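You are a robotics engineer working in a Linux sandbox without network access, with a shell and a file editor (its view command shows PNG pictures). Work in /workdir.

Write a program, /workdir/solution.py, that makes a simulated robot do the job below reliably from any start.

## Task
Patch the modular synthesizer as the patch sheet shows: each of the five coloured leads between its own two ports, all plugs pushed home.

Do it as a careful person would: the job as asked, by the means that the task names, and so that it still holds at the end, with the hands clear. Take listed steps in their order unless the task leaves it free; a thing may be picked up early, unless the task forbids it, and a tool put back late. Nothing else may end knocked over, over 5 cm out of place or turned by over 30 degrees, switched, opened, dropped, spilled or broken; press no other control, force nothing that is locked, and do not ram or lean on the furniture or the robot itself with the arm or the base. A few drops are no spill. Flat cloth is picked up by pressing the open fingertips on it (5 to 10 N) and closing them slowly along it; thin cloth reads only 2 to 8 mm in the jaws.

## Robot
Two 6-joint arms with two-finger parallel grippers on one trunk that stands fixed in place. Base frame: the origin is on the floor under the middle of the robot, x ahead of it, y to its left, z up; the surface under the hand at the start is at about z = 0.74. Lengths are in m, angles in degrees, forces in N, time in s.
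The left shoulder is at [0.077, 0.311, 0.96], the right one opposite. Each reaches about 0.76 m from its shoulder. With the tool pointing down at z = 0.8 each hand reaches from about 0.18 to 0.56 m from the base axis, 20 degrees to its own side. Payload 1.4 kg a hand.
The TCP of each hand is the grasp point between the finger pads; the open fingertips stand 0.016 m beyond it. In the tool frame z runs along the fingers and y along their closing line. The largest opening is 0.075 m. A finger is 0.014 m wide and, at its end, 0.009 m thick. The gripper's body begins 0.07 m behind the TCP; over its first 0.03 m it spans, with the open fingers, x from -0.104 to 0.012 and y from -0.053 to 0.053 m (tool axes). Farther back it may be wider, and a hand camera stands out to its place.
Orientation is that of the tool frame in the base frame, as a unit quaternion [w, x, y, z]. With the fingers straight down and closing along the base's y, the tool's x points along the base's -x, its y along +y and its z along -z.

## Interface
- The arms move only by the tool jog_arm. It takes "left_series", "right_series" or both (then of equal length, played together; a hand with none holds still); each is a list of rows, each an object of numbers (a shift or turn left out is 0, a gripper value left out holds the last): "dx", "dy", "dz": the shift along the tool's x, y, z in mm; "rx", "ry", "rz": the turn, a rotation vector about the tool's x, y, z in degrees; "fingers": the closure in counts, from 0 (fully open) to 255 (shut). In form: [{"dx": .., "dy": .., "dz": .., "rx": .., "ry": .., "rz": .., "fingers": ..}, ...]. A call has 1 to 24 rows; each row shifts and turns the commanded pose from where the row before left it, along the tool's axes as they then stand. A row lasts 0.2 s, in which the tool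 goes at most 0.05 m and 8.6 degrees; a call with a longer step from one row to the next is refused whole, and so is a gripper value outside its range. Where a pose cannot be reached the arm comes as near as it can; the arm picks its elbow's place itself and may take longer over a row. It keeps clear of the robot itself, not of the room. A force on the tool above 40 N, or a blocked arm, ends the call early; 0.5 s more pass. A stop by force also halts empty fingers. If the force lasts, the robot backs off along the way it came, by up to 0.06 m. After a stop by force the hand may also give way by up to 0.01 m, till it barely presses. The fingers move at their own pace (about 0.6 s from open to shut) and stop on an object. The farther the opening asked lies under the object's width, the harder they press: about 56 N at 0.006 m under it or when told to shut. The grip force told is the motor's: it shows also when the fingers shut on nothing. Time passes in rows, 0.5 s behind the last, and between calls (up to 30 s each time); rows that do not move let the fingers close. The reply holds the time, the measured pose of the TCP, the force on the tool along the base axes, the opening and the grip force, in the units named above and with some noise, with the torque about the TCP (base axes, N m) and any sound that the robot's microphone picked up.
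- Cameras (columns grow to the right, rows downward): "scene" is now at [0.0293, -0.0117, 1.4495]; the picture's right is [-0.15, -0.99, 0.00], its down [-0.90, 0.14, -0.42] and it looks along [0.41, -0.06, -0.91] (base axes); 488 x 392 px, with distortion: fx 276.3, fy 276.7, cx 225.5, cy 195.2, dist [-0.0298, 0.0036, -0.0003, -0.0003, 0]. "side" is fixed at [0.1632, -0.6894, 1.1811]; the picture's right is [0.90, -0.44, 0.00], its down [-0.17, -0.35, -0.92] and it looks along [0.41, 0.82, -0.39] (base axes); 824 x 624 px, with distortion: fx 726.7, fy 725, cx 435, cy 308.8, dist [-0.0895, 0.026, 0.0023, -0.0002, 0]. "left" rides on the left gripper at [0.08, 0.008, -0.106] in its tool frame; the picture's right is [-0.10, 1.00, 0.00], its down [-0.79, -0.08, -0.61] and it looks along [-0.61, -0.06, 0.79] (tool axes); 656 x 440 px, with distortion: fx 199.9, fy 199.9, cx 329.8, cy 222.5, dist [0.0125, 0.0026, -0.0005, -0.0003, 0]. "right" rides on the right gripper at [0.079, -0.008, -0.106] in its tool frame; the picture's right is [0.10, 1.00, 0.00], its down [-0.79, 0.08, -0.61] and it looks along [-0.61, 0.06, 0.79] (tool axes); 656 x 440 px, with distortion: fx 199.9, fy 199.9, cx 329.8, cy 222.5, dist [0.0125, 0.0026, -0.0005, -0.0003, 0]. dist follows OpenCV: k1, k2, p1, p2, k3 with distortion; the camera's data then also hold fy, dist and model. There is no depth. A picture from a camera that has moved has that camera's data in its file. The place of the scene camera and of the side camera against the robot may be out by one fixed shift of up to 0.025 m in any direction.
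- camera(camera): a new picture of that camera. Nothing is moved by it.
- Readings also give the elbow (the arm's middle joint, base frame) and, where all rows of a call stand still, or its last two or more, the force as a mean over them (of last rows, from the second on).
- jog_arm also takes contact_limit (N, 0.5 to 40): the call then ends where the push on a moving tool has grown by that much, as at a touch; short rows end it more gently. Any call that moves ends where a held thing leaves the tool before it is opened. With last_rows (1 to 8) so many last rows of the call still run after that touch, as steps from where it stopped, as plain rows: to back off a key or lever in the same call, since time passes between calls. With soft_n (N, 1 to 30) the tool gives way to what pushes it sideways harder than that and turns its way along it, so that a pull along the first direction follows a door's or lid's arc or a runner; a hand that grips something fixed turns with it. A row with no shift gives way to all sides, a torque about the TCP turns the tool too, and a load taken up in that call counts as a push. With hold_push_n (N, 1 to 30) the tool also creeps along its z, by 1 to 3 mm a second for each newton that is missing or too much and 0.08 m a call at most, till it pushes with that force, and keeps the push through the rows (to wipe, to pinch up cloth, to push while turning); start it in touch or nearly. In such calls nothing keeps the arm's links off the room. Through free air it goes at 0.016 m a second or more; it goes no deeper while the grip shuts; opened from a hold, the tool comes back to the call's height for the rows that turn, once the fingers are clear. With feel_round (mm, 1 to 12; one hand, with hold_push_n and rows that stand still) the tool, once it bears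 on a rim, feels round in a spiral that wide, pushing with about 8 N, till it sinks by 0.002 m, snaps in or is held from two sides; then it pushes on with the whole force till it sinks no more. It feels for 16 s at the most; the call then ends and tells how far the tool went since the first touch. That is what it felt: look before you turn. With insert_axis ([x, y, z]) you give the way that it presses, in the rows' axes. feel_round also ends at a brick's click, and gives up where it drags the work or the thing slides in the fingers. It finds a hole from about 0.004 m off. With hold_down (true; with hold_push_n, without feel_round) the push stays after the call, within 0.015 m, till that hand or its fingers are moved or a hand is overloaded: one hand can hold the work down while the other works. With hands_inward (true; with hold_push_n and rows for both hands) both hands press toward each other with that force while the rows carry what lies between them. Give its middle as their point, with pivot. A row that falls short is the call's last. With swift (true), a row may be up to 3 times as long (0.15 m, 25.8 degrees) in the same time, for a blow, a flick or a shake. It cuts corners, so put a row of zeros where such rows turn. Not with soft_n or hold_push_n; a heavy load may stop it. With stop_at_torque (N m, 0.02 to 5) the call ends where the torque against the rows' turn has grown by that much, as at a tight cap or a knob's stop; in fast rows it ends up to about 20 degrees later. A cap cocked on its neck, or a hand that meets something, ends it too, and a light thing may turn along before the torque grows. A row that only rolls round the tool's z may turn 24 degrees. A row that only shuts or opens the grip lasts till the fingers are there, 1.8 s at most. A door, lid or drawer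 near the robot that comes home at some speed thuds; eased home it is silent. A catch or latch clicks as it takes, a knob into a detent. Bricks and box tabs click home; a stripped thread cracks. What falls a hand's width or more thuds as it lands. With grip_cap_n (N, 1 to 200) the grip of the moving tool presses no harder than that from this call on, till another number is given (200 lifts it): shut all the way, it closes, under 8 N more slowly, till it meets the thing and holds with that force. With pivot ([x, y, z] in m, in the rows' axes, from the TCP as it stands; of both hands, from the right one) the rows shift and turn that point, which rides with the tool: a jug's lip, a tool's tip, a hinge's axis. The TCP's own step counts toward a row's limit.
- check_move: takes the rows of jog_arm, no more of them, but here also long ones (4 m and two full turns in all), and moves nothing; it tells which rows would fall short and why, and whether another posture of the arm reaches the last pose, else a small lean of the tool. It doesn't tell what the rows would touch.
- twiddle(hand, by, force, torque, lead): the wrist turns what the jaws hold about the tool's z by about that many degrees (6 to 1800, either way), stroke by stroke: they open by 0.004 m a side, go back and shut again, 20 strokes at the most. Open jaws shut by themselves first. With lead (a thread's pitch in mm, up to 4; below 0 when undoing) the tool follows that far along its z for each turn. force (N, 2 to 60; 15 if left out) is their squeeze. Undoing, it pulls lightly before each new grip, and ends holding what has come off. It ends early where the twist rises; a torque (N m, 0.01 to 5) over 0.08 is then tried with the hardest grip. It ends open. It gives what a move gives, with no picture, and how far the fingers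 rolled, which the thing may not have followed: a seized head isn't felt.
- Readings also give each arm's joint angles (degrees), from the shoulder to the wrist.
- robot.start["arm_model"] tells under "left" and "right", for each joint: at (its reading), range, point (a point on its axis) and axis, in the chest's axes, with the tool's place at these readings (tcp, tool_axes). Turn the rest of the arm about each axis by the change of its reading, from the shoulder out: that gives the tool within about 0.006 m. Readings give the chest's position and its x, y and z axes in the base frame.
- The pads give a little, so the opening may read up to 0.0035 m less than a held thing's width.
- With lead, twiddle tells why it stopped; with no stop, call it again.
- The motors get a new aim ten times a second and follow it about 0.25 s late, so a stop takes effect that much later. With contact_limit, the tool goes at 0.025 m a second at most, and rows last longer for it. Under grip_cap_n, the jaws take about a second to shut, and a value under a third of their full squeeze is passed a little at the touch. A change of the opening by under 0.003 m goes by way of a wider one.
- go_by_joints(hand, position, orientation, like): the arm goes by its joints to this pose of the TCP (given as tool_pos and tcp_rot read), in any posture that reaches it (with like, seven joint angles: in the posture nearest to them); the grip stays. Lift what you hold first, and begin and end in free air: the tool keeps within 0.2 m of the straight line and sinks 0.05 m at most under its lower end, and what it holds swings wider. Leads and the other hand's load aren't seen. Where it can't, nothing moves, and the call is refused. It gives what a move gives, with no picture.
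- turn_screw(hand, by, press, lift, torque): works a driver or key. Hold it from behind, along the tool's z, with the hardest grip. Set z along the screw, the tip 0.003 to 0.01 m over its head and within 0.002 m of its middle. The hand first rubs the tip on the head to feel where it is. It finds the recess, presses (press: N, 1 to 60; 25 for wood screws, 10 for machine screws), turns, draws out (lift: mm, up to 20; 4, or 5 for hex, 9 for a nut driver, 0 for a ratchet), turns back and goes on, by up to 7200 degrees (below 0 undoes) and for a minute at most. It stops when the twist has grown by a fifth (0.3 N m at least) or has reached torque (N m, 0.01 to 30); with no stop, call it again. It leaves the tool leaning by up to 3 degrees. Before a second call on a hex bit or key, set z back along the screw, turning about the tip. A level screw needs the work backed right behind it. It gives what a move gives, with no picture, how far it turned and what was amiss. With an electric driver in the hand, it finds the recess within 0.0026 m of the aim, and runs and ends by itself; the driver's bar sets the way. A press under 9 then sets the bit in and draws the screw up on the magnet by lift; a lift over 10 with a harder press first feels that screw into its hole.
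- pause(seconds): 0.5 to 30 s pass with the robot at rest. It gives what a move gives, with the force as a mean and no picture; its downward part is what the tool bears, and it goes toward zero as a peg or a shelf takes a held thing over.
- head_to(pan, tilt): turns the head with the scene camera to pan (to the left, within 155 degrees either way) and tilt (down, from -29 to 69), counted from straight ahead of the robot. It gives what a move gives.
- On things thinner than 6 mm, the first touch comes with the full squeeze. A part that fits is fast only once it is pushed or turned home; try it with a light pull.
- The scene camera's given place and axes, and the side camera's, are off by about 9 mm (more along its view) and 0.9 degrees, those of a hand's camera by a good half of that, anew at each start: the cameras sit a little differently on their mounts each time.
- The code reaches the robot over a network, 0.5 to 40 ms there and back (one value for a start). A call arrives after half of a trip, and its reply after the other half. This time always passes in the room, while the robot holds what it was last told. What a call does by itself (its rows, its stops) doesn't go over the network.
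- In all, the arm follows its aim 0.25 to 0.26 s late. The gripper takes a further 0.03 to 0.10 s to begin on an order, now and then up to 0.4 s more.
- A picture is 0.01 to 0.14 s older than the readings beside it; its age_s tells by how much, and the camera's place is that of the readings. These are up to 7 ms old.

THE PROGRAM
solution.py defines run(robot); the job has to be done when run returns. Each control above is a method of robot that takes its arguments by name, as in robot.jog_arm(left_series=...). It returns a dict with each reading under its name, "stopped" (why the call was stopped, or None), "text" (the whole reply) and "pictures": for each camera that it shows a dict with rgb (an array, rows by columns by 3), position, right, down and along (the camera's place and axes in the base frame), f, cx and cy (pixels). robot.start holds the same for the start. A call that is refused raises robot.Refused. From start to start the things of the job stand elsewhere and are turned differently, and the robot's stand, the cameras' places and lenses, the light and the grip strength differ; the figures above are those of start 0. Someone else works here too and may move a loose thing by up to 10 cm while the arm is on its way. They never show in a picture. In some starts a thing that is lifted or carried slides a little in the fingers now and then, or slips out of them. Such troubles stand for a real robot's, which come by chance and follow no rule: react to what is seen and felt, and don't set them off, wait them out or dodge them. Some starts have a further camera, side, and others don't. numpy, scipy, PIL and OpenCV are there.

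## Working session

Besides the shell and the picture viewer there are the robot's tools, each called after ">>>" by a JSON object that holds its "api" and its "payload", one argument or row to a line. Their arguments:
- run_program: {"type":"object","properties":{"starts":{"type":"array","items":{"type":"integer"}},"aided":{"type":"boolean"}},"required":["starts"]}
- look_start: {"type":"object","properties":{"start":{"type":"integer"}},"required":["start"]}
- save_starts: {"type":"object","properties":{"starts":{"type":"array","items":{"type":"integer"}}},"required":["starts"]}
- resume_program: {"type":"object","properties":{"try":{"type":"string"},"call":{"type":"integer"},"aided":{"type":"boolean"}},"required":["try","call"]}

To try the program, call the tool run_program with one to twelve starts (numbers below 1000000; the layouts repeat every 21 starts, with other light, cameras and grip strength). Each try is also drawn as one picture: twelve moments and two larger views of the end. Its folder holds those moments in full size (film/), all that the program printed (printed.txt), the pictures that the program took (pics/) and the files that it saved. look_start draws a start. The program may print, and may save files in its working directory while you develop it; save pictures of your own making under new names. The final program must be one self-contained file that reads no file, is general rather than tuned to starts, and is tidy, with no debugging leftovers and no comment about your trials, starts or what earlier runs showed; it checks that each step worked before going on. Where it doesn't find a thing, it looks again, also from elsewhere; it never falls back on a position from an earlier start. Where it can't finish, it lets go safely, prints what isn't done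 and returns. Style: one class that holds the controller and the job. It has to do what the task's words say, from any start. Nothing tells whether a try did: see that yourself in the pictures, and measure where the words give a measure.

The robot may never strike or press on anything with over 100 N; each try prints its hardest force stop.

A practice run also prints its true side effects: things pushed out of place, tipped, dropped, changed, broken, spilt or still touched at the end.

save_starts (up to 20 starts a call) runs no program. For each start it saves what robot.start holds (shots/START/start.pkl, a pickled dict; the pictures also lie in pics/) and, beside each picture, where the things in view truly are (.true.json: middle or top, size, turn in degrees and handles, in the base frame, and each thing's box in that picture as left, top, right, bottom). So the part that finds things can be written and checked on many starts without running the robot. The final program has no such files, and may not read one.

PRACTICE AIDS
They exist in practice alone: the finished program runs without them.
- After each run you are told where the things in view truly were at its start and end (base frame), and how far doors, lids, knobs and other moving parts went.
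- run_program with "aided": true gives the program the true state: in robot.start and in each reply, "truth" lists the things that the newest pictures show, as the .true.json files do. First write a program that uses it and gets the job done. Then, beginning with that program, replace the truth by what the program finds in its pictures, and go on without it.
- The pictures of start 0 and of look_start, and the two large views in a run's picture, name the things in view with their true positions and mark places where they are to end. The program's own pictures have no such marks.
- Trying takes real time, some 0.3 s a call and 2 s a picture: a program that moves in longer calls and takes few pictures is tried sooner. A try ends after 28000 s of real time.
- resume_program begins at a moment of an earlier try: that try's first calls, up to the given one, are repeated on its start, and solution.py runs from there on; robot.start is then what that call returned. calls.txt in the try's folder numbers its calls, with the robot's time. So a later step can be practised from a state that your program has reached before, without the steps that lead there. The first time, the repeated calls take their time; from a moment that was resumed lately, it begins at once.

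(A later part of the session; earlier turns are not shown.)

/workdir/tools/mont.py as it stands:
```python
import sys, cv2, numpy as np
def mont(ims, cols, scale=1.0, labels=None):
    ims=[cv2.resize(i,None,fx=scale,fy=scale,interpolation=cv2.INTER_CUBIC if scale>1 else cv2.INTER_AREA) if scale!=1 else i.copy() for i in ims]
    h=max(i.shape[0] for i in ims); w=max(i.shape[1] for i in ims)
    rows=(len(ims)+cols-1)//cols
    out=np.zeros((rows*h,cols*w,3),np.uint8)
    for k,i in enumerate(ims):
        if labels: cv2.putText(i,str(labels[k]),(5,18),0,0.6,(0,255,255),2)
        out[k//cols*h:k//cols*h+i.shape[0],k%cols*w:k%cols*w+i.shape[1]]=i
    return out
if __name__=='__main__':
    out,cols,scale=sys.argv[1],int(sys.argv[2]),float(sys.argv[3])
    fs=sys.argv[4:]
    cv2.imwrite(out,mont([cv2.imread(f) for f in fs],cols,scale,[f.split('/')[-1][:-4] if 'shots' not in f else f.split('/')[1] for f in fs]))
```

>>> {"api": "run_program", "payload": {
  "starts": [147,148,149,150,151,152,153,154,155,156],
  "aided": false
}}

```text
start 147: the program ran to its end; ended at 737 s after 448 calls; force stops 0; side effects: none; picture: runs/041_start147/film.png
truly, at the start (base frame, m): red synth lead middle [0.291, -0.078, 0.744]; red plug middle [0.389, -0.08, 0.746], turned -101.0 degrees; red plug middle [0.374, -0.133, 0.746], turned -112.0 degrees; yellow synth lead middle [0.287, 0.204, 0.743]; yellow plug middle [0.384, 0.219, 0.746], turned -94.0 degrees; yellow plug middle [0.381, 0.177, 0.746], turned -94.0 degrees; green synth lead middle [0.431, -0.277, 0.743]; green plug middle [0.517, -0.23, 0.746], turned -74.0 degrees; green plug middle [0.529, -0.27, 0.746], turned -74.0 degrees; blue synth lead middle [0.294, 0.107, 0.743];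 blue plug middle [0.391, 0.108, 0.746], turned -101.0 degrees; blue plug middle [0.383, 0.067, 0.746], turned -101.0 degrees; white synth lead middle [0.316, -0.049, 0.743]; white plug middle [0.39, 0.016, 0.746], turned -62.0 degrees; white plug middle [0.411, -0.021, 0.746], turned -61.0 degrees; low block middle [0.305, 0.318, 0.755], turned -94.0 degrees
truly, at the end (base frame, m): red synth lead middle [0.585, 0.137, 0.822]; red plug middle [0.548, 0.166, 0.802], turned 148.0 degrees; red plug middle [0.547, 0.118, 0.802], turned 109.0 degrees; yellow synth lead middle [0.526, 0.076, 0.89]; yellow plug middle [0.501, 0.023, 0.802], turned 33.0 degrees; yellow plug middle [0.503, 0.119, 0.802], turned 82.0 degrees; green synth lead middle [0.589, 0.049, 0.876]; green plug middle [0.545, 0.022, 0.802], turned 121.0 degrees; green plug middle [0.546, 0.071, 0.802], turned 149.0 degrees; blue synth lead middle [0.522, -0.095, 0.844]; blue plug middle [0.499, -0.025, 0.802], turned 81.0 degrees; blue plug middle [0.497, -0.121, 0.802], turned 33.0 degrees; white synth lead middle [0.557, -0.095, 0.822]; white plug middle [0.498, -0.073, 0.802], turned 149.0 degrees; white plug middle [0.541, -0.122, 0.802], turned 110.0 degrees; short block middle [0.385, 0.318, 0.767], turned -86.0 degrees
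truly, parts that move: brown mailer left inner wall turns from 90 (shut) to 0 (open) degrees: -0 at the start, -0 to -0 on the way, -0 at the end
All five leads are patched.

start 148: the program ran to its end; ended at 1237 s after 789 calls; force stops 1, the hardest at 40 N; side effects: none; picture: runs/041_start148/film.png
truly, at the start (base frame, m): red synth lead middle [0.304, -0.059, 0.743]; red plug middle [0.4, -0.043, 0.746], turned -93.0 degrees; red plug middle [0.398, -0.085, 0.746], turned -93.0 degrees; yellow synth lead middle [0.39, 0.304, 0.743]; yellow plug middle [0.488, 0.304, 0.746], turned -103.0 degrees; yellow plug middle [0.479, 0.263, 0.746], turned -103.0 degrees; green synth lead middle [0.453, -0.21, 0.743]; green plug middle [0.551, -0.203, 0.746], turned -98.0 degrees; green plug middle [0.545, -0.245, 0.746], turned -98.0 degrees; blue synth lead middle [0.302, 0.119, 0.743]; blue plug middle [0.395, 0.149, 0.746], turned -84.0 degrees; blue plug middle [0.399, 0.108, 0.746], turned -84.0 degrees; white synth lead middle [0.279, 0.039, 0.743]; white plug middle [0.371, 0.073, 0.746], turned -82.0 degrees; white plug middle [0.377, 0.031, 0.746], turned -82.0 degrees; low block middle [0.305, 0.368, 0.755], turned -94.0 degrees
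truly, at the end (base frame, m): red synth lead middle [0.579, 0.165, 0.821]; red plug middle [0.538, 0.192, 0.802], turned 151.0 degrees; red plug middle [0.542, 0.144, 0.802], turned 117.0 degrees; yellow synth lead middle [0.457, 0.095, 0.844]; yellow plug middle [0.504, 0.045, 0.802], turned -56.0 degrees; yellow plug middle [0.498, 0.141, 0.802], turned 168.0 degrees; green synth lead middle [0.588, 0.07, 0.823]; green plug middle [0.545, 0.096, 0.802], turned 150.0 degrees; green plug middle [0.548, 0.048, 0.802], turned 92.0 degrees; blue synth lead middle [0.547, -0.035, 0.83]; blue plug middle [0.508, -0.003, 0.802], turned -126.0 degrees; blue plug middle [0.514, -0.099, 0.802], turned 120.0 degrees; white synth lead middle [0.574, -0.069, 0.827]; white plug middle [0.511, -0.051, 0.802], turned 78.0 degrees; white plug middle [0.558, -0.096, 0.802], turned 32.0 degrees; short block middle [0.385, 0.368, 0.767], turned -86.0 degrees
truly, parts that move: brown mailer left inner wall turns from 90 (shut) to 0 (open) degrees: -0 at the start, -0 to -0 on the way, -0 at the end; brown mailer left lid wing turns from 90 (shut) to 0 (open) degrees: 0 at the start, 0 to 0 on the way, 0 at the end; brown mailer left wall top turns from 90 (shut) to 0 (open) degrees: -0 at the start, -0 to -0 on the way, -0 at the end
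Setback: the dangling blue plug was not caught.
Setback: the dangling blue plug was not caught.
Setback: the dangling blue plug was not caught.
Setback: the dangling blue plug was not caught.
All five leads are patched.

start 149: the program ran to its end; ended at 825 s after 566 calls; force stops 0; side effects: none; picture: runs/041_start149/film.png
truly, at the start (base frame, m): red synth lead middle [0.302, -0.151, 0.743]; red plug middle [0.373, -0.084, 0.746], turned -59.0 degrees; red plug middle [0.394, -0.12, 0.746], turned -60.0 degrees; yellow synth lead middle [0.276, 0.211, 0.743]; yellow plug middle [0.372, 0.197, 0.746], turned -110.0 degrees; yellow plug middle [0.357, 0.158, 0.746], turned -110.0 degrees; green synth lead middle [0.297, -0.218, 0.744]; green plug middle [0.394, -0.208, 0.746], turned -95.0 degrees; green plug middle [0.391, -0.245, 0.746], turned -96.0 degrees; blue synth lead middle [0.284, 0.065, 0.743]; blue plug middle [0.38, 0.083, 0.746], turned -91.0 degrees; blue plug middle [0.379, 0.041, 0.746], turned -91.0 degrees; white synth lead middle [0.306, -0.021, 0.743]; white plug middle [0.401, 0.003, 0.746], turned -88.0 degrees; white plug middle [0.402, -0.039, 0.746], turned -88.0 degrees; low block middle [0.305, 0.318, 0.755], turned -94.0 degrees
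truly, at the end (base frame, m): red synth lead middle [0.581, 0.07, 0.824]; red plug middle [0.537, 0.095, 0.802], turned 150.0 degrees; red plug middle [0.54, 0.047, 0.801], turned 77.0 degrees; yellow synth lead middle [0.526, 0.001, 0.888]; yellow plug middle [0.502, -0.052, 0.802], turned 31.0 degrees; yellow plug middle [0.496, 0.044, 0.802], turned 80.0 degrees; green synth lead middle [0.586, -0.027, 0.823]; green plug middle [0.543, -0.001, 0.802], turned 149.0 degrees; green plug middle [0.546, -0.049, 0.802], turned 95.0 degrees; blue synth lead middle [0.525, -0.166, 0.833]; blue plug middle [0.505, -0.1, 0.802], turned 71.0 degrees; blue plug middle [0.511, -0.196, 0.802], turned 36.0 degrees; white synth lead middle [0.569, -0.165, 0.822]; white plug middle [0.509, -0.148, 0.802], turned 152.0 degrees; white plug middle [0.555, -0.193, 0.802], turned 108.0 degrees; low block middle [0.305, 0.318, 0.755], turned -94.0 degrees
truly, parts that move: brown mailer left inner wall turns from 90 (shut) to 0 (open) degrees: -0 at the start, -0 to -0 on the way, -0 at the end
All five leads are patched.

start 150: the program ran to its end; ended at 761 s after 525 calls; force stops 0; side effects: none; picture: runs/041_start150/film.png
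truly, at the start (base frame, m): red synth lead middle [0.306, 0.024, 0.743]; red plug middle [0.402, 0.037, 0.746], turned -95.0 degrees; red plug middle [0.399, -0.005, 0.746], turned -95.0 degrees; yellow synth lead middle [0.297, 0.285, 0.743]; yellow plug middle [0.387, 0.323, 0.746], turned -79.0 degrees; yellow plug middle [0.395, 0.282, 0.746], turned -79.0 degrees; green synth lead middle [0.308, -0.074, 0.743]; green plug middle [0.406, -0.082, 0.746], turned -107.0 degrees; green plug middle [0.393, -0.122, 0.746], turned -107.0 degrees; blue synth lead middle [0.306, 0.188, 0.743]; blue plug middle [0.402, 0.207, 0.746], turned -91.0 degrees; blue plug middle [0.401, 0.165, 0.746], turned -91.0 degrees; white synth lead middle [0.297, 0.093, 0.743]; white plug middle [0.393, 0.115, 0.746], turned -89.0 degrees; white plug middle [0.393, 0.073, 0.746], turned -89.0 degrees; low block middle [0.305, 0.418, 0.755], turned -94.0 degrees
truly, at the end (base frame, m): red synth lead middle [0.581, 0.173, 0.823]; red plug middle [0.539, 0.2, 0.802], turned 78.0 degrees; red plug middle [0.54, 0.152, 0.802], turned 30.0 degrees; yellow synth lead middle [0.526, 0.107, 0.888]; yellow plug middle [0.5, 0.054, 0.802], turned 29.0 degrees; yellow plug middle [0.497, 0.15, 0.802], turned 79.0 degrees; green synth lead middle [0.585, 0.078, 0.823]; green plug middle [0.542, 0.104, 0.802], turned 148.0 degrees; green plug middle [0.544, 0.056, 0.802], turned 86.0 degrees; blue synth lead middle [0.521, -0.061, 0.833]; blue plug middle [0.502, 0.006, 0.802], turned 76.0 degrees; blue plug middle [0.505, -0.09, 0.802], turned 31.0 degrees; white synth lead middle [0.567, -0.061, 0.828]; white plug middle [0.504, -0.042, 0.802], turned 84.0 degrees; white plug middle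 [0.55, -0.088, 0.803], turned 27.0 degrees; brown mailer left inner wall middle [0.385, -0.289, 0.741], turned to -0.0 degrees (shut 90.0, open 0.0)
truly, parts that move: brown mailer left inner wall turns from 90 (shut) to 0 (open) degrees: -0 at the start, -0 to -0 on the way, -0 at the end; brown mailer left wall top turns from 90 (shut) to 0 (open) degrees: -0 at the start, -0 to -0 on the way, -0 at the end; brown mailer left front ear turns from 90 (shut) to 0 (open) degrees: -0 at the start, -0 to -0 on the way, -0 at the end
All five leads are patched.

start 151: the program ran to its end; ended at 718 s after 431 calls; force stops 0; side effects: none; picture: runs/041_start151/film.png
truly, at the start (base frame, m): red synth lead middle [0.288, -0.089, 0.743]; red plug middle [0.383, -0.069, 0.746], turned -91.0 degrees; red plug middle [0.383, -0.111, 0.746], turned -91.0 degrees; yellow synth lead middle [0.443, 0.225, 0.743]; yellow plug middle [0.541, 0.229, 0.746], turned -100.0 degrees; yellow plug middle [0.534, 0.188, 0.746], turned -100.0 degrees; green synth lead middle [0.291, -0.232, 0.743]; green plug middle [0.365, -0.167, 0.746], turned -61.0 degrees; green plug middle [0.385, -0.204, 0.746], turned -61.0 degrees; blue synth lead middle [0.288, 0.075, 0.743]; blue plug middle [0.375, 0.119, 0.746], turned -75.0 degrees; blue plug middle [0.386, 0.079, 0.746], turned -75.0 degrees; white synth lead middle [0.316, -0.009, 0.743]; white plug middle [0.409, 0.024, 0.746], turned -83.0 degrees; white plug middle [0.414, -0.018, 0.746], turned -83.0 degrees; low block middle [0.305, 0.395, 0.755], turned -86.0 degrees
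truly, at the end (base frame, m): red synth lead middle [0.577, 0.069, 0.822]; red plug middle [0.536, 0.097, 0.802], turned 146.0 degrees; red plug middle [0.538, 0.049, 0.802], turned 96.0 degrees; yellow synth lead middle [0.522, -0.023, 0.842]; yellow plug middle [0.494, 0.048, 0.802], turned 74.0 degrees; yellow plug middle [0.498, -0.048, 0.802], turned 32.0 degrees; green synth lead middle [0.572, -0.034, 0.824]; green plug middle [0.54, 0.002, 0.802], turned 145.0 degrees; green plug middle [0.542, -0.046, 0.802], turned 120.0 degrees; blue synth lead middle [0.525, -0.165, 0.844]; blue plug middle [0.499, -0.096, 0.802], turned 89.0 degrees; blue plug middle [0.503, -0.192, 0.802], turned 28.0 degrees; white synth lead middle [0.565, -0.15, 0.824]; white plug middle [0.501, -0.144, 0.802], turned 104.0 degrees; white plug middle [0.547, -0.19, 0.802], turned 30.0 degrees; short block middle [0.385, 0.318, 0.767], turned -86.0 degrees
truly, parts that move: brown mailer left inner wall turns from 90 (shut) to 0 (open) degrees: -0 at the start, -0 to -0 on the way, -0 at the end
All five leads are patched.

start 152: the program ran to its end; ended at 668 s after 433 calls; force stops 0; side effects: none; picture: runs/041_start152/film.png
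truly, at the start (base frame, m): red synth lead middle [0.308, -0.126, 0.743]; red plug middle [0.4, -0.094, 0.746], turned -83.0 degrees; red plug middle [0.405, -0.136, 0.746], turned -83.0 degrees; yellow synth lead middle [0.301, 0.159, 0.743]; yellow plug middle [0.386, 0.208, 0.746], turned -72.0 degrees; yellow plug middle [0.398, 0.168, 0.746], turned -72.0 degrees; green synth lead middle [0.337, -0.245, 0.743]; green plug middle [0.428, -0.207, 0.746], turned -80.0 degrees; green plug middle [0.435, -0.248, 0.746], turned -80.0 degrees; blue synth lead middle [0.299, 0.087, 0.743]; blue plug middle [0.394, 0.112, 0.746], turned -87.0 degrees; blue plug middle [0.396, 0.07, 0.746], turned -87.0 degrees; white synth lead middle [0.318, -0.022, 0.743]; white plug middle [0.401, 0.03, 0.746], turned -71.0 degrees; white plug middle [0.415, -0.01, 0.746], turned -71.0 degrees; low block middle [0.305, 0.318, 0.755], turned -94.0 degrees
truly, at the end (base frame, m): red synth lead middle [0.582, 0.12, 0.88]; red plug middle [0.543, 0.092, 0.802], turned 119.0 degrees; red plug middle [0.542, 0.141, 0.802], turned 147.0 degrees; yellow synth lead middle [0.528, 0.019, 0.842]; yellow plug middle [0.499, 0.091, 0.802], turned 76.0 degrees; yellow plug middle [0.502, -0.005, 0.802], turned 32.0 degrees; green synth lead middle [0.591, 0.022, 0.874]; green plug middle [0.546, -0.004, 0.802], turned 120.0 degrees; green plug middle [0.545, 0.045, 0.802], turned 148.0 degrees; blue synth lead middle [0.516, -0.117, 0.831]; blue plug middle [0.503, -0.053, 0.802], turned 78.0 degrees; blue plug middle [0.506, -0.149, 0.802], turned 29.0 degrees; white synth lead middle [0.557, -0.129, 0.829]; white plug middle [0.505, -0.101, 0.802], turned 70.0 degrees; white plug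 middle [0.55, -0.148, 0.802], turned 30.0 degrees; short block middle [0.385, 0.318, 0.767], turned -86.0 degrees
truly, parts that move: brown mailer left inner wall turns from 90 (shut) to 0 (open) degrees: -0 at the start, -0 to -0 on the way, -0 at the end
All five leads are patched.

start 153: the program ran to its end; ended at 712 s after 450 calls; force stops 0; side effects: none; picture: runs/041_start153/film.png
truly, at the start (base frame, m): red synth lead middle [0.28, -0.151, 0.743]; red plug middle [0.375, -0.129, 0.746], turned -90.0 degrees; red plug middle [0.375, -0.171, 0.746], turned -90.0 degrees; yellow synth lead middle [0.277, 0.139, 0.743]; yellow plug middle [0.377, 0.163, 0.746], turned -83.0 degrees; yellow plug middle [0.368, 0.115, 0.746], turned -90.0 degrees; green synth lead middle [0.3, -0.234, 0.743]; green plug middle [0.397, -0.224, 0.746], turned -97.0 degrees; green plug middle [0.392, -0.266, 0.746], turned -97.0 degrees; blue synth lead middle [0.32, 0.053, 0.743]; blue plug middle [0.417, 0.048, 0.746], turned -103.0 degrees; blue plug middle [0.41, 0.013, 0.746], turned -103.0 degrees; white synth lead middle [0.323, -0.033, 0.743]; white plug middle [0.421, -0.042, 0.746], turned -108.0 degrees; white plug middle [0.408, -0.082, 0.746], turned -108.0 degrees; low block middle [0.305, 0.345, 0.755], turned -86.0 degrees
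truly, at the end (base frame, m): red synth lead middle [0.577, 0.072, 0.882]; red plug middle [0.539, 0.047, 0.802], turned 116.0 degrees; red plug middle [0.54, 0.096, 0.802], turned 146.0 degrees; yellow synth lead middle [0.52, -0.024, 0.842]; yellow plug middle [0.495, 0.048, 0.802], turned 85.0 degrees; yellow plug middle [0.493, -0.048, 0.802], turned 25.0 degrees; green synth lead middle [0.578, -0.03, 0.823]; green plug middle [0.538, 0.0, 0.802], turned 146.0 degrees; green plug middle [0.537, -0.048, 0.802], turned 99.0 degrees; blue synth lead middle [0.519, -0.138, 0.889]; blue plug middle [0.491, -0.192, 0.802], turned 30.0 degrees; blue plug middle [0.493, -0.096, 0.801], turned 77.0 degrees; white synth lead middle [0.553, -0.153, 0.825]; white plug middle [0.492, -0.144, 0.802], turned 149.0 degrees; white plug middle [0.535, -0.193, 0.802], turned 76.0 degrees; short block middle [0.385, 0.268, 0.767], turned -86.0 degrees
truly, parts that move: brown mailer left inner wall turns from 90 (shut) to 0 (open) degrees: -0 at the start, -0 to -0 on the way, -0 at the end
All five leads are patched.

start 154: the program ran to its end; ended at 713 s after 442 calls; force stops 0; side effects: none; picture: runs/041_start154/film.png
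truly, at the start (base frame, m): red synth lead middle [0.277, -0.156, 0.743]; red plug middle [0.372, -0.132, 0.746], turned -89.0 degrees; red plug middle [0.373, -0.174, 0.746], turned -89.0 degrees; yellow synth lead middle [0.46, 0.159, 0.743]; yellow plug middle [0.555, 0.181, 0.746], turned -90.0 degrees; yellow plug middle [0.555, 0.139, 0.746], turned -90.0 degrees; green synth lead middle [0.349, -0.338, 0.743]; green plug middle [0.419, -0.27, 0.746], turned -58.0 degrees; green plug middle [0.441, -0.306, 0.746], turned -58.0 degrees; blue synth lead middle [0.301, 0.003, 0.743]; blue plug middle [0.387, 0.051, 0.746], turned -73.0 degrees; blue plug middle [0.399, 0.01, 0.746], turned -73.0 degrees; white synth lead middle [0.28, -0.069, 0.743]; white plug middle [0.374, -0.04, 0.746], turned -85.0 degrees; white plug middle [0.378, -0.082, 0.746], turned -85.0 degrees; low block middle [0.305, 0.345, 0.755], turned -86.0 degrees
truly, at the end (base frame, m): red synth lead middle [0.595, 0.031, 0.822]; red plug middle [0.556, 0.059, 0.802], turned 149.0 degrees; red plug middle [0.554, 0.011, 0.802], turned 99.0 degrees; yellow synth lead middle [0.535, -0.06, 0.848]; yellow plug middle [0.511, 0.013, 0.802], turned 83.0 degrees; yellow plug middle [0.507, -0.083, 0.802], turned 31.0 degrees; green synth lead middle [0.597, -0.059, 0.876]; green plug middle [0.551, -0.085, 0.802], turned 124.0 degrees; green plug middle [0.553, -0.037, 0.802], turned 150.0 degrees; blue synth lead middle [0.536, -0.177, 0.885]; blue plug middle [0.502, -0.227, 0.802], turned 32.0 degrees; blue plug middle [0.506, -0.131, 0.802], turned 60.0 degrees; white synth lead middle [0.562, -0.202, 0.824]; white plug middle [0.504, -0.179, 0.802], turned 148.0 degrees; white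 plug middle [0.546, -0.229, 0.802], turned 100.0 degrees; short block middle [0.385, 0.268, 0.767], turned -86.0 degrees
truly, parts that move: brown mailer left inner wall turns from 90 (shut) to 0 (open) degrees: -0 at the start, -0 to -0 on the way, -0 at the end
All five leads are patched.

start 155: the program ran to its end; ended at 696 s after 448 calls; force stops 0; side effects: none; picture: runs/041_start155/film.png
truly, at the start (base frame, m): red synth lead middle [0.318, -0.165, 0.744]; red plug middle [0.408, -0.123, 0.746], turned -76.0 degrees; red plug middle [0.412, -0.158, 0.746], turned -72.0 degrees; yellow synth lead middle [0.303, 0.088, 0.744]; yellow plug middle [0.386, 0.127, 0.746], turned -77.0 degrees; yellow plug middle [0.398, 0.113, 0.746], turned -67.0 degrees; green synth lead middle [0.325, -0.211, 0.744]; green plug middle [0.423, -0.219, 0.746], turned -104.0 degrees; green plug middle [0.409, -0.258, 0.746], turned -108.0 degrees; blue synth lead middle [0.315, 0.036, 0.744]; blue plug middle [0.406, 0.034, 0.746], turned -105.0 degrees; blue plug middle [0.413, 0.009, 0.746], turned -97.0 degrees; white synth lead middle [0.295, -0.064, 0.743]; white plug middle [0.391, -0.047, 0.746], turned -92.0 degrees; white plug middle [0.389, -0.089, 0.746], turned -92.0 degrees; short block middle [0.385, 0.268, 0.767], turned -86.0 degrees
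truly, at the end (base frame, m): red synth lead middle [0.58, 0.049, 0.822]; red plug middle [0.54, 0.077, 0.802], turned 145.0 degrees; red plug middle [0.542, 0.029, 0.802], turned 101.0 degrees; yellow synth lead middle [0.509, -0.01, 0.892]; yellow plug middle [0.498, 0.027, 0.802], turned -38.0 degrees; yellow plug middle [0.503, -0.07, 0.802], turned 151.0 degrees; green synth lead middle [0.596, -0.041, 0.855]; green plug middle [0.545, -0.019, 0.802], turned -170.0 degrees; green plug middle [0.547, -0.067, 0.802], turned -60.0 degrees; blue synth lead middle [0.556, -0.169, 0.861]; blue plug middle [0.51, -0.213, 0.802], turned 120.0 degrees; blue plug middle [0.506, -0.118, 0.802], turned -19.0 degrees; white synth lead middle [0.567, -0.183, 0.825]; white plug middle [0.508, -0.165, 0.802], turned 146.0 degrees; white plug middle [0.555, -0.211, 0.802], turned 114.0 degrees; short block middle [0.385, 0.268, 0.767], turned -86.0 degrees
truly, parts that move: brown mailer left inner wall turns from 90 (shut) to 0 (open) degrees: -0 at the start, -0 to -0 on the way, -0 at the end
All five leads are patched.

start 156: the program ran to its end; ended at 740 s after 465 calls; force stops 0; side effects: none; picture: runs/041_start156/film.png
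truly, at the start (base frame, m): red synth lead middle [0.279, -0.087, 0.743]; red plug middle [0.374, -0.065, 0.746], turned -89.0 degrees; red plug middle [0.375, -0.107, 0.746], turned -89.0 degrees; yellow synth lead middle [0.424, 0.25, 0.743]; yellow plug middle [0.521, 0.245, 0.746], turned -105.0 degrees; yellow plug middle [0.51, 0.204, 0.746], turned -105.0 degrees; green synth lead middle [0.35, -0.226, 0.743]; green plug middle [0.448, -0.226, 0.746], turned -102.0 degrees; green plug middle [0.439, -0.267, 0.746], turned -102.0 degrees; blue synth lead middle [0.271, 0.039, 0.743]; blue plug middle [0.357, 0.086, 0.746], turned -74.0 degrees; blue plug middle [0.369, 0.045, 0.746], turned -74.0 degrees; white synth lead middle [0.35, 0.009, 0.743]; white plug middle [0.447, 0.035, 0.746], turned -97.0 degrees; white plug middle [0.442, -0.007, 0.746], turned -97.0 degrees; brown mailer left inner wall middle [0.385, -0.389, 0.741], turned to -0.0 degrees (shut 90.0, open 0.0)
truly, at the end (base frame, m): red synth lead middle [0.604, 0.079, 0.825]; red plug middle [0.56, 0.104, 0.802], turned 151.0 degrees; red plug middle [0.56, 0.056, 0.802], turned 76.0 degrees; yellow synth lead middle [0.547, 0.01, 0.886]; yellow plug middle [0.517, -0.04, 0.802], turned 31.0 degrees; yellow plug middle [0.516, 0.056, 0.802], turned 61.0 degrees; green synth lead middle [0.599, -0.019, 0.823]; green plug middle [0.56, 0.008, 0.802], turned 151.0 degrees; green plug middle [0.561, -0.04, 0.802], turned 114.0 degrees; blue synth lead middle [0.531, -0.15, 0.833]; blue plug middle [0.517, -0.088, 0.802], turned 76.0 degrees; blue plug middle [0.517, -0.184, 0.802], turned 33.0 degrees; white synth lead middle [0.576, -0.157, 0.828]; white plug middle [0.517, -0.136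, 0.802], turned 75.0 degrees; white plug middle [0.561, -0.184, 0.802], turned 43.0 degrees; short block middle [0.385, 0.318, 0.767], turned -86.0 degrees
truly, parts that move: brown mailer left inner wall turns from 90 (shut) to 0 (open) degrees: -0 at the start, -0 to -0 on the way, -0 at the end
All five leads are patched.
```

```bash
cd /workdir; cp -r src src_041; ls runs/041_start148/pics | wc -l; ls runs/041_start148/pics | sed -n '75,215p' | grep png | tr '\n' ' ' | cut -c1-1500; cat runs/041_start148/printed.txt | head -20; grep -v "jog_arm$\|camera$" runs/041_start148/calls.txt | tail -42 | tr '\n' '|'
```

```text
344
136_right.png 139_left.png 140_right.png 143_right.png 154_left.png 156_left.png 158_left.png 169_right.png 171_right.png 174_right.png 179_left.png 180_right.png 182_left.png 185_left.png 219_right.png 221_right.png 256_left.png 257_right.png 259_left.png 260_right.png 263_left.png 264_right.png 266_left.png 267_right.png 270_left.png 282_right.png 284_right.png 287_right.png 298_left.png 300_left.png 302_left.png 307_left.png 308_right.png 311_left.png 313_left.png 352_right.png 354_right.png 395_left.png 396_right.png 400_left.png 411_right.png 413_right.png 416_right.png 427_left.png 429_left.png 431_left.png 436_left.png 437_right.png 439_left.png 441_left.png 463_right.png 465_right.png 480_left.png 481_right.png 485_left.png 494_right.png 496_right.png 498_right.png 508_left.png 510_left.png 512_left.png 514_left.png 516_left.png 518_left.png 521_left.png 523_left.png 525_left.png 538_left.png 539_right.png 542_left.png 
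Setback: the dangling blue plug was not caught.
Setback: the dangling blue plug was not caught.
Setback: the dangling blue plug was not caught.
Setback: the dangling blue plug was not caught.
All five leads are patched.
2 3.7 s go_by_joints|3 4.8 s head_to|25 38.9 s pause|40 74.3 s pause|42 78.8 s pause|94 153.4 s go_by_joints|111 172.3 s go_by_joints|127 201.8 s pause|138 233.8 s pause|140 238.4 s pause|186 292.0 s go_by_joints|221 329.6 s go_by_joints|245 372.2 s pause|257 405.4 s pause|259 409.9 s pause|311 466.8 s go_by_joints|352 510.5 s go_by_joints|367 551.3 s pause|379 586.0 s pause|381 590.5 s pause|416 635.8 s go_by_joints|433 654.2 s go_by_joints|446 679.4 s pause|457 710.8 s pause|459 715.3 s pause|485 754.1 s go_by_joints|488 756.3 s go_by_joints|503 786.8 s pause|528 837.1 s pause|530 841.6 s pause|570 904.0 s go_by_joints|573 906.3 s go_by_joints|586 933.9 s pause|599 963.0 s pause|619 1003.6 s go_by_joints|622 1006.0 s go_by_joints|635 1033.0 s pause|659 1076.3 s go_by_joints|662 1078.8 s go_by_joints|676 1107.8 s pause|763 1205.8 s go_by_joints|782 1226.0 s go_by_joints|
```

View /workdir/runs/041_start148/film.png

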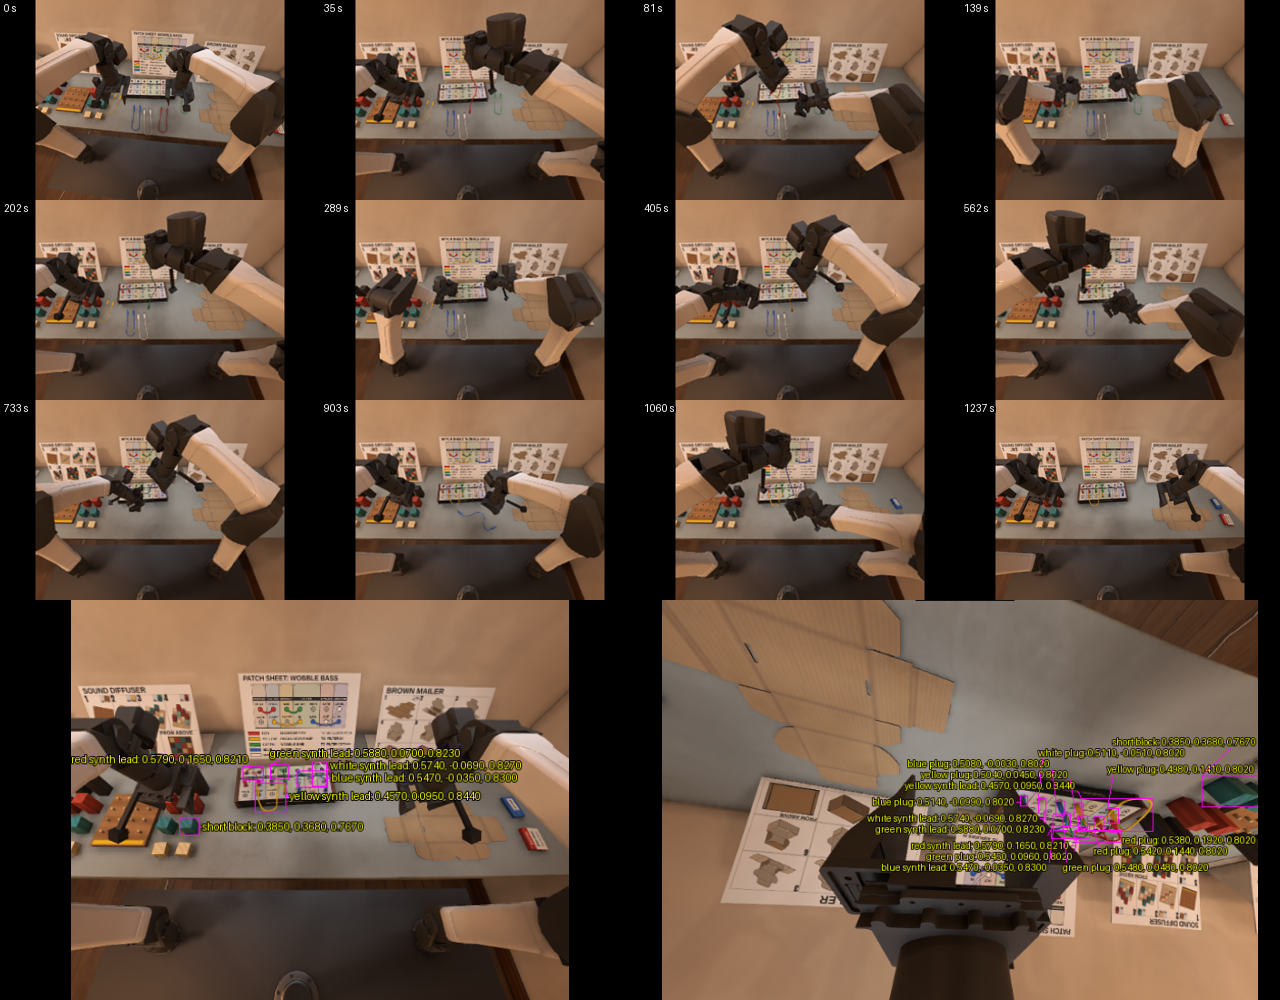

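```bash
cd /workdir; cat > v/p.py <<'E'
import cv2,numpy as np,glob,sys
sys.path.insert(0,'/workdir/tools')
from mont import mont
d='/workdir/runs/'+sys.argv[1]+'/pics/'
fs=sum([sorted(glob.glob(d+p+'_*.png')) for p in sys.argv[2:]],[])
ims=[cv2.imread(f) for f in fs]
ims=[cv2.resize(i[::-1,::-1][0:340,130:530].copy(),(400,340)) if 'left' in f or 'right' in f else cv2.resize(i,(400,340)) for i,f in zip(ims,fs)]
im=mont(ims,4,1,[f.split('/')[-1][:-4] for f in fs])
cv2.imwrite('/workdir/v/a.png',(255*(im/255)**0.7).astype(np.uint8))
E
python v/p.py 041_start148 498 508 510 512 514 516 518 525; ls runs/041_start148/pics | grep png | sed -n '107,175p' | sed 's/.png//; s/_left/L/; s/_right/R/' | tr '\n' ' '
```

```text
542L 554R 556R 558R 560R 567R 569R 572R 582L 584L 586L 588L 590L 593L 595L 597L 599L 601L 603L 605L 607L 609L 611L 613L 627L 628R 631L 640R 642R 644R 646R 648R 654R 656R 658R 660R 662R 664R 678L 679R 682L 691R 693R 695R 697R 699R 701R 703R 706R 719L 720R 723L 733R 735R 738R 740R 746L 747R 749L 751L 822R 824R 841L 842R 844L 845R 
```

View /workdir/v/a.png

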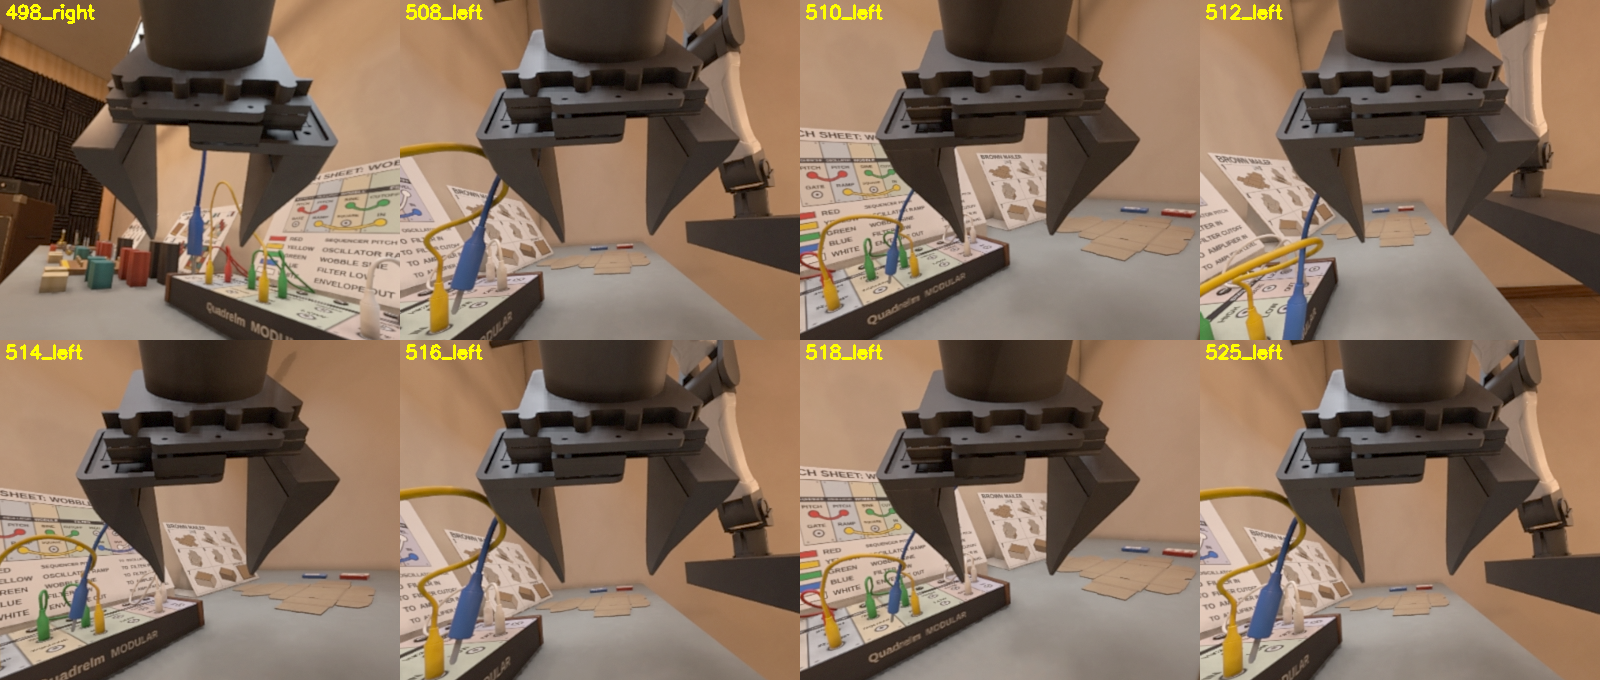

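```bash
cd /workdir; python v/p.py 041_start148 560 569 572 582 584 588 595 597 599 603 611 613
```

```text
(no output)
```

View /workdir/v/a.png

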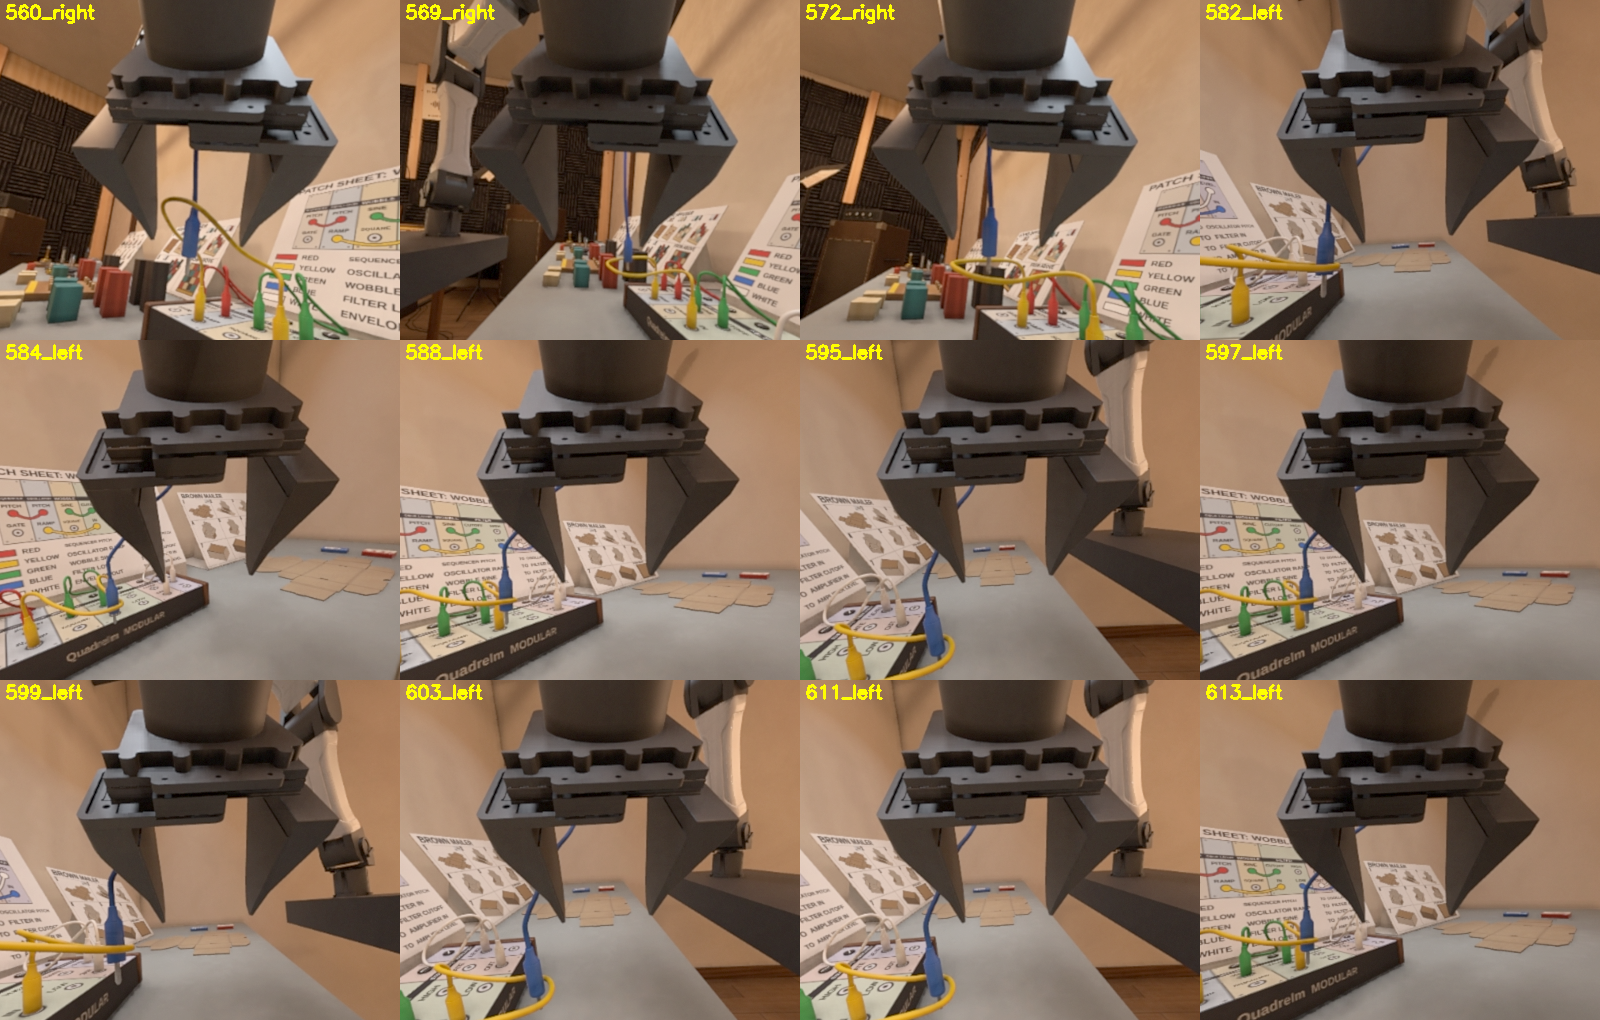

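```bash
cd /workdir; python v/p.py 041_start148 631 644 648 660 682 695 699 706 723 735 738 740; sed -n '636,660p' runs/041_start148/calls.txt | tr '\n' '|'; ls runs/041_start148; ls runs/041_start148/pics | grep -v "png\|json" | head
```

```text
636 1036.0 s jog_arm|637 1036.0 s camera|638 1038.5 s jog_arm|639 1038.6 s camera|640 1042.3 s jog_arm|641 1042.3 s camera|642 1045.2 s jog_arm|643 1045.2 s camera|644 1048.2 s jog_arm|645 1048.2 s camera|646 1052.9 s jog_arm|647 1053.0 s camera|648 1056.6 s jog_arm|649 1056.6 s camera|650 1060.0 s jog_arm|651 1060.1 s camera|652 1063.3 s jog_arm|653 1068.8 s jog_arm|654 1071.8 s jog_arm|655 1072.7 s jog_arm|656 1074.1 s jog_arm|657 1074.8 s jog_arm|658 1075.6 s jog_arm|659 1076.3 s go_by_joints|660 1077.3 s jog_arm|calls.txt
film
film.png
pics
printed.txt
solution.py
```

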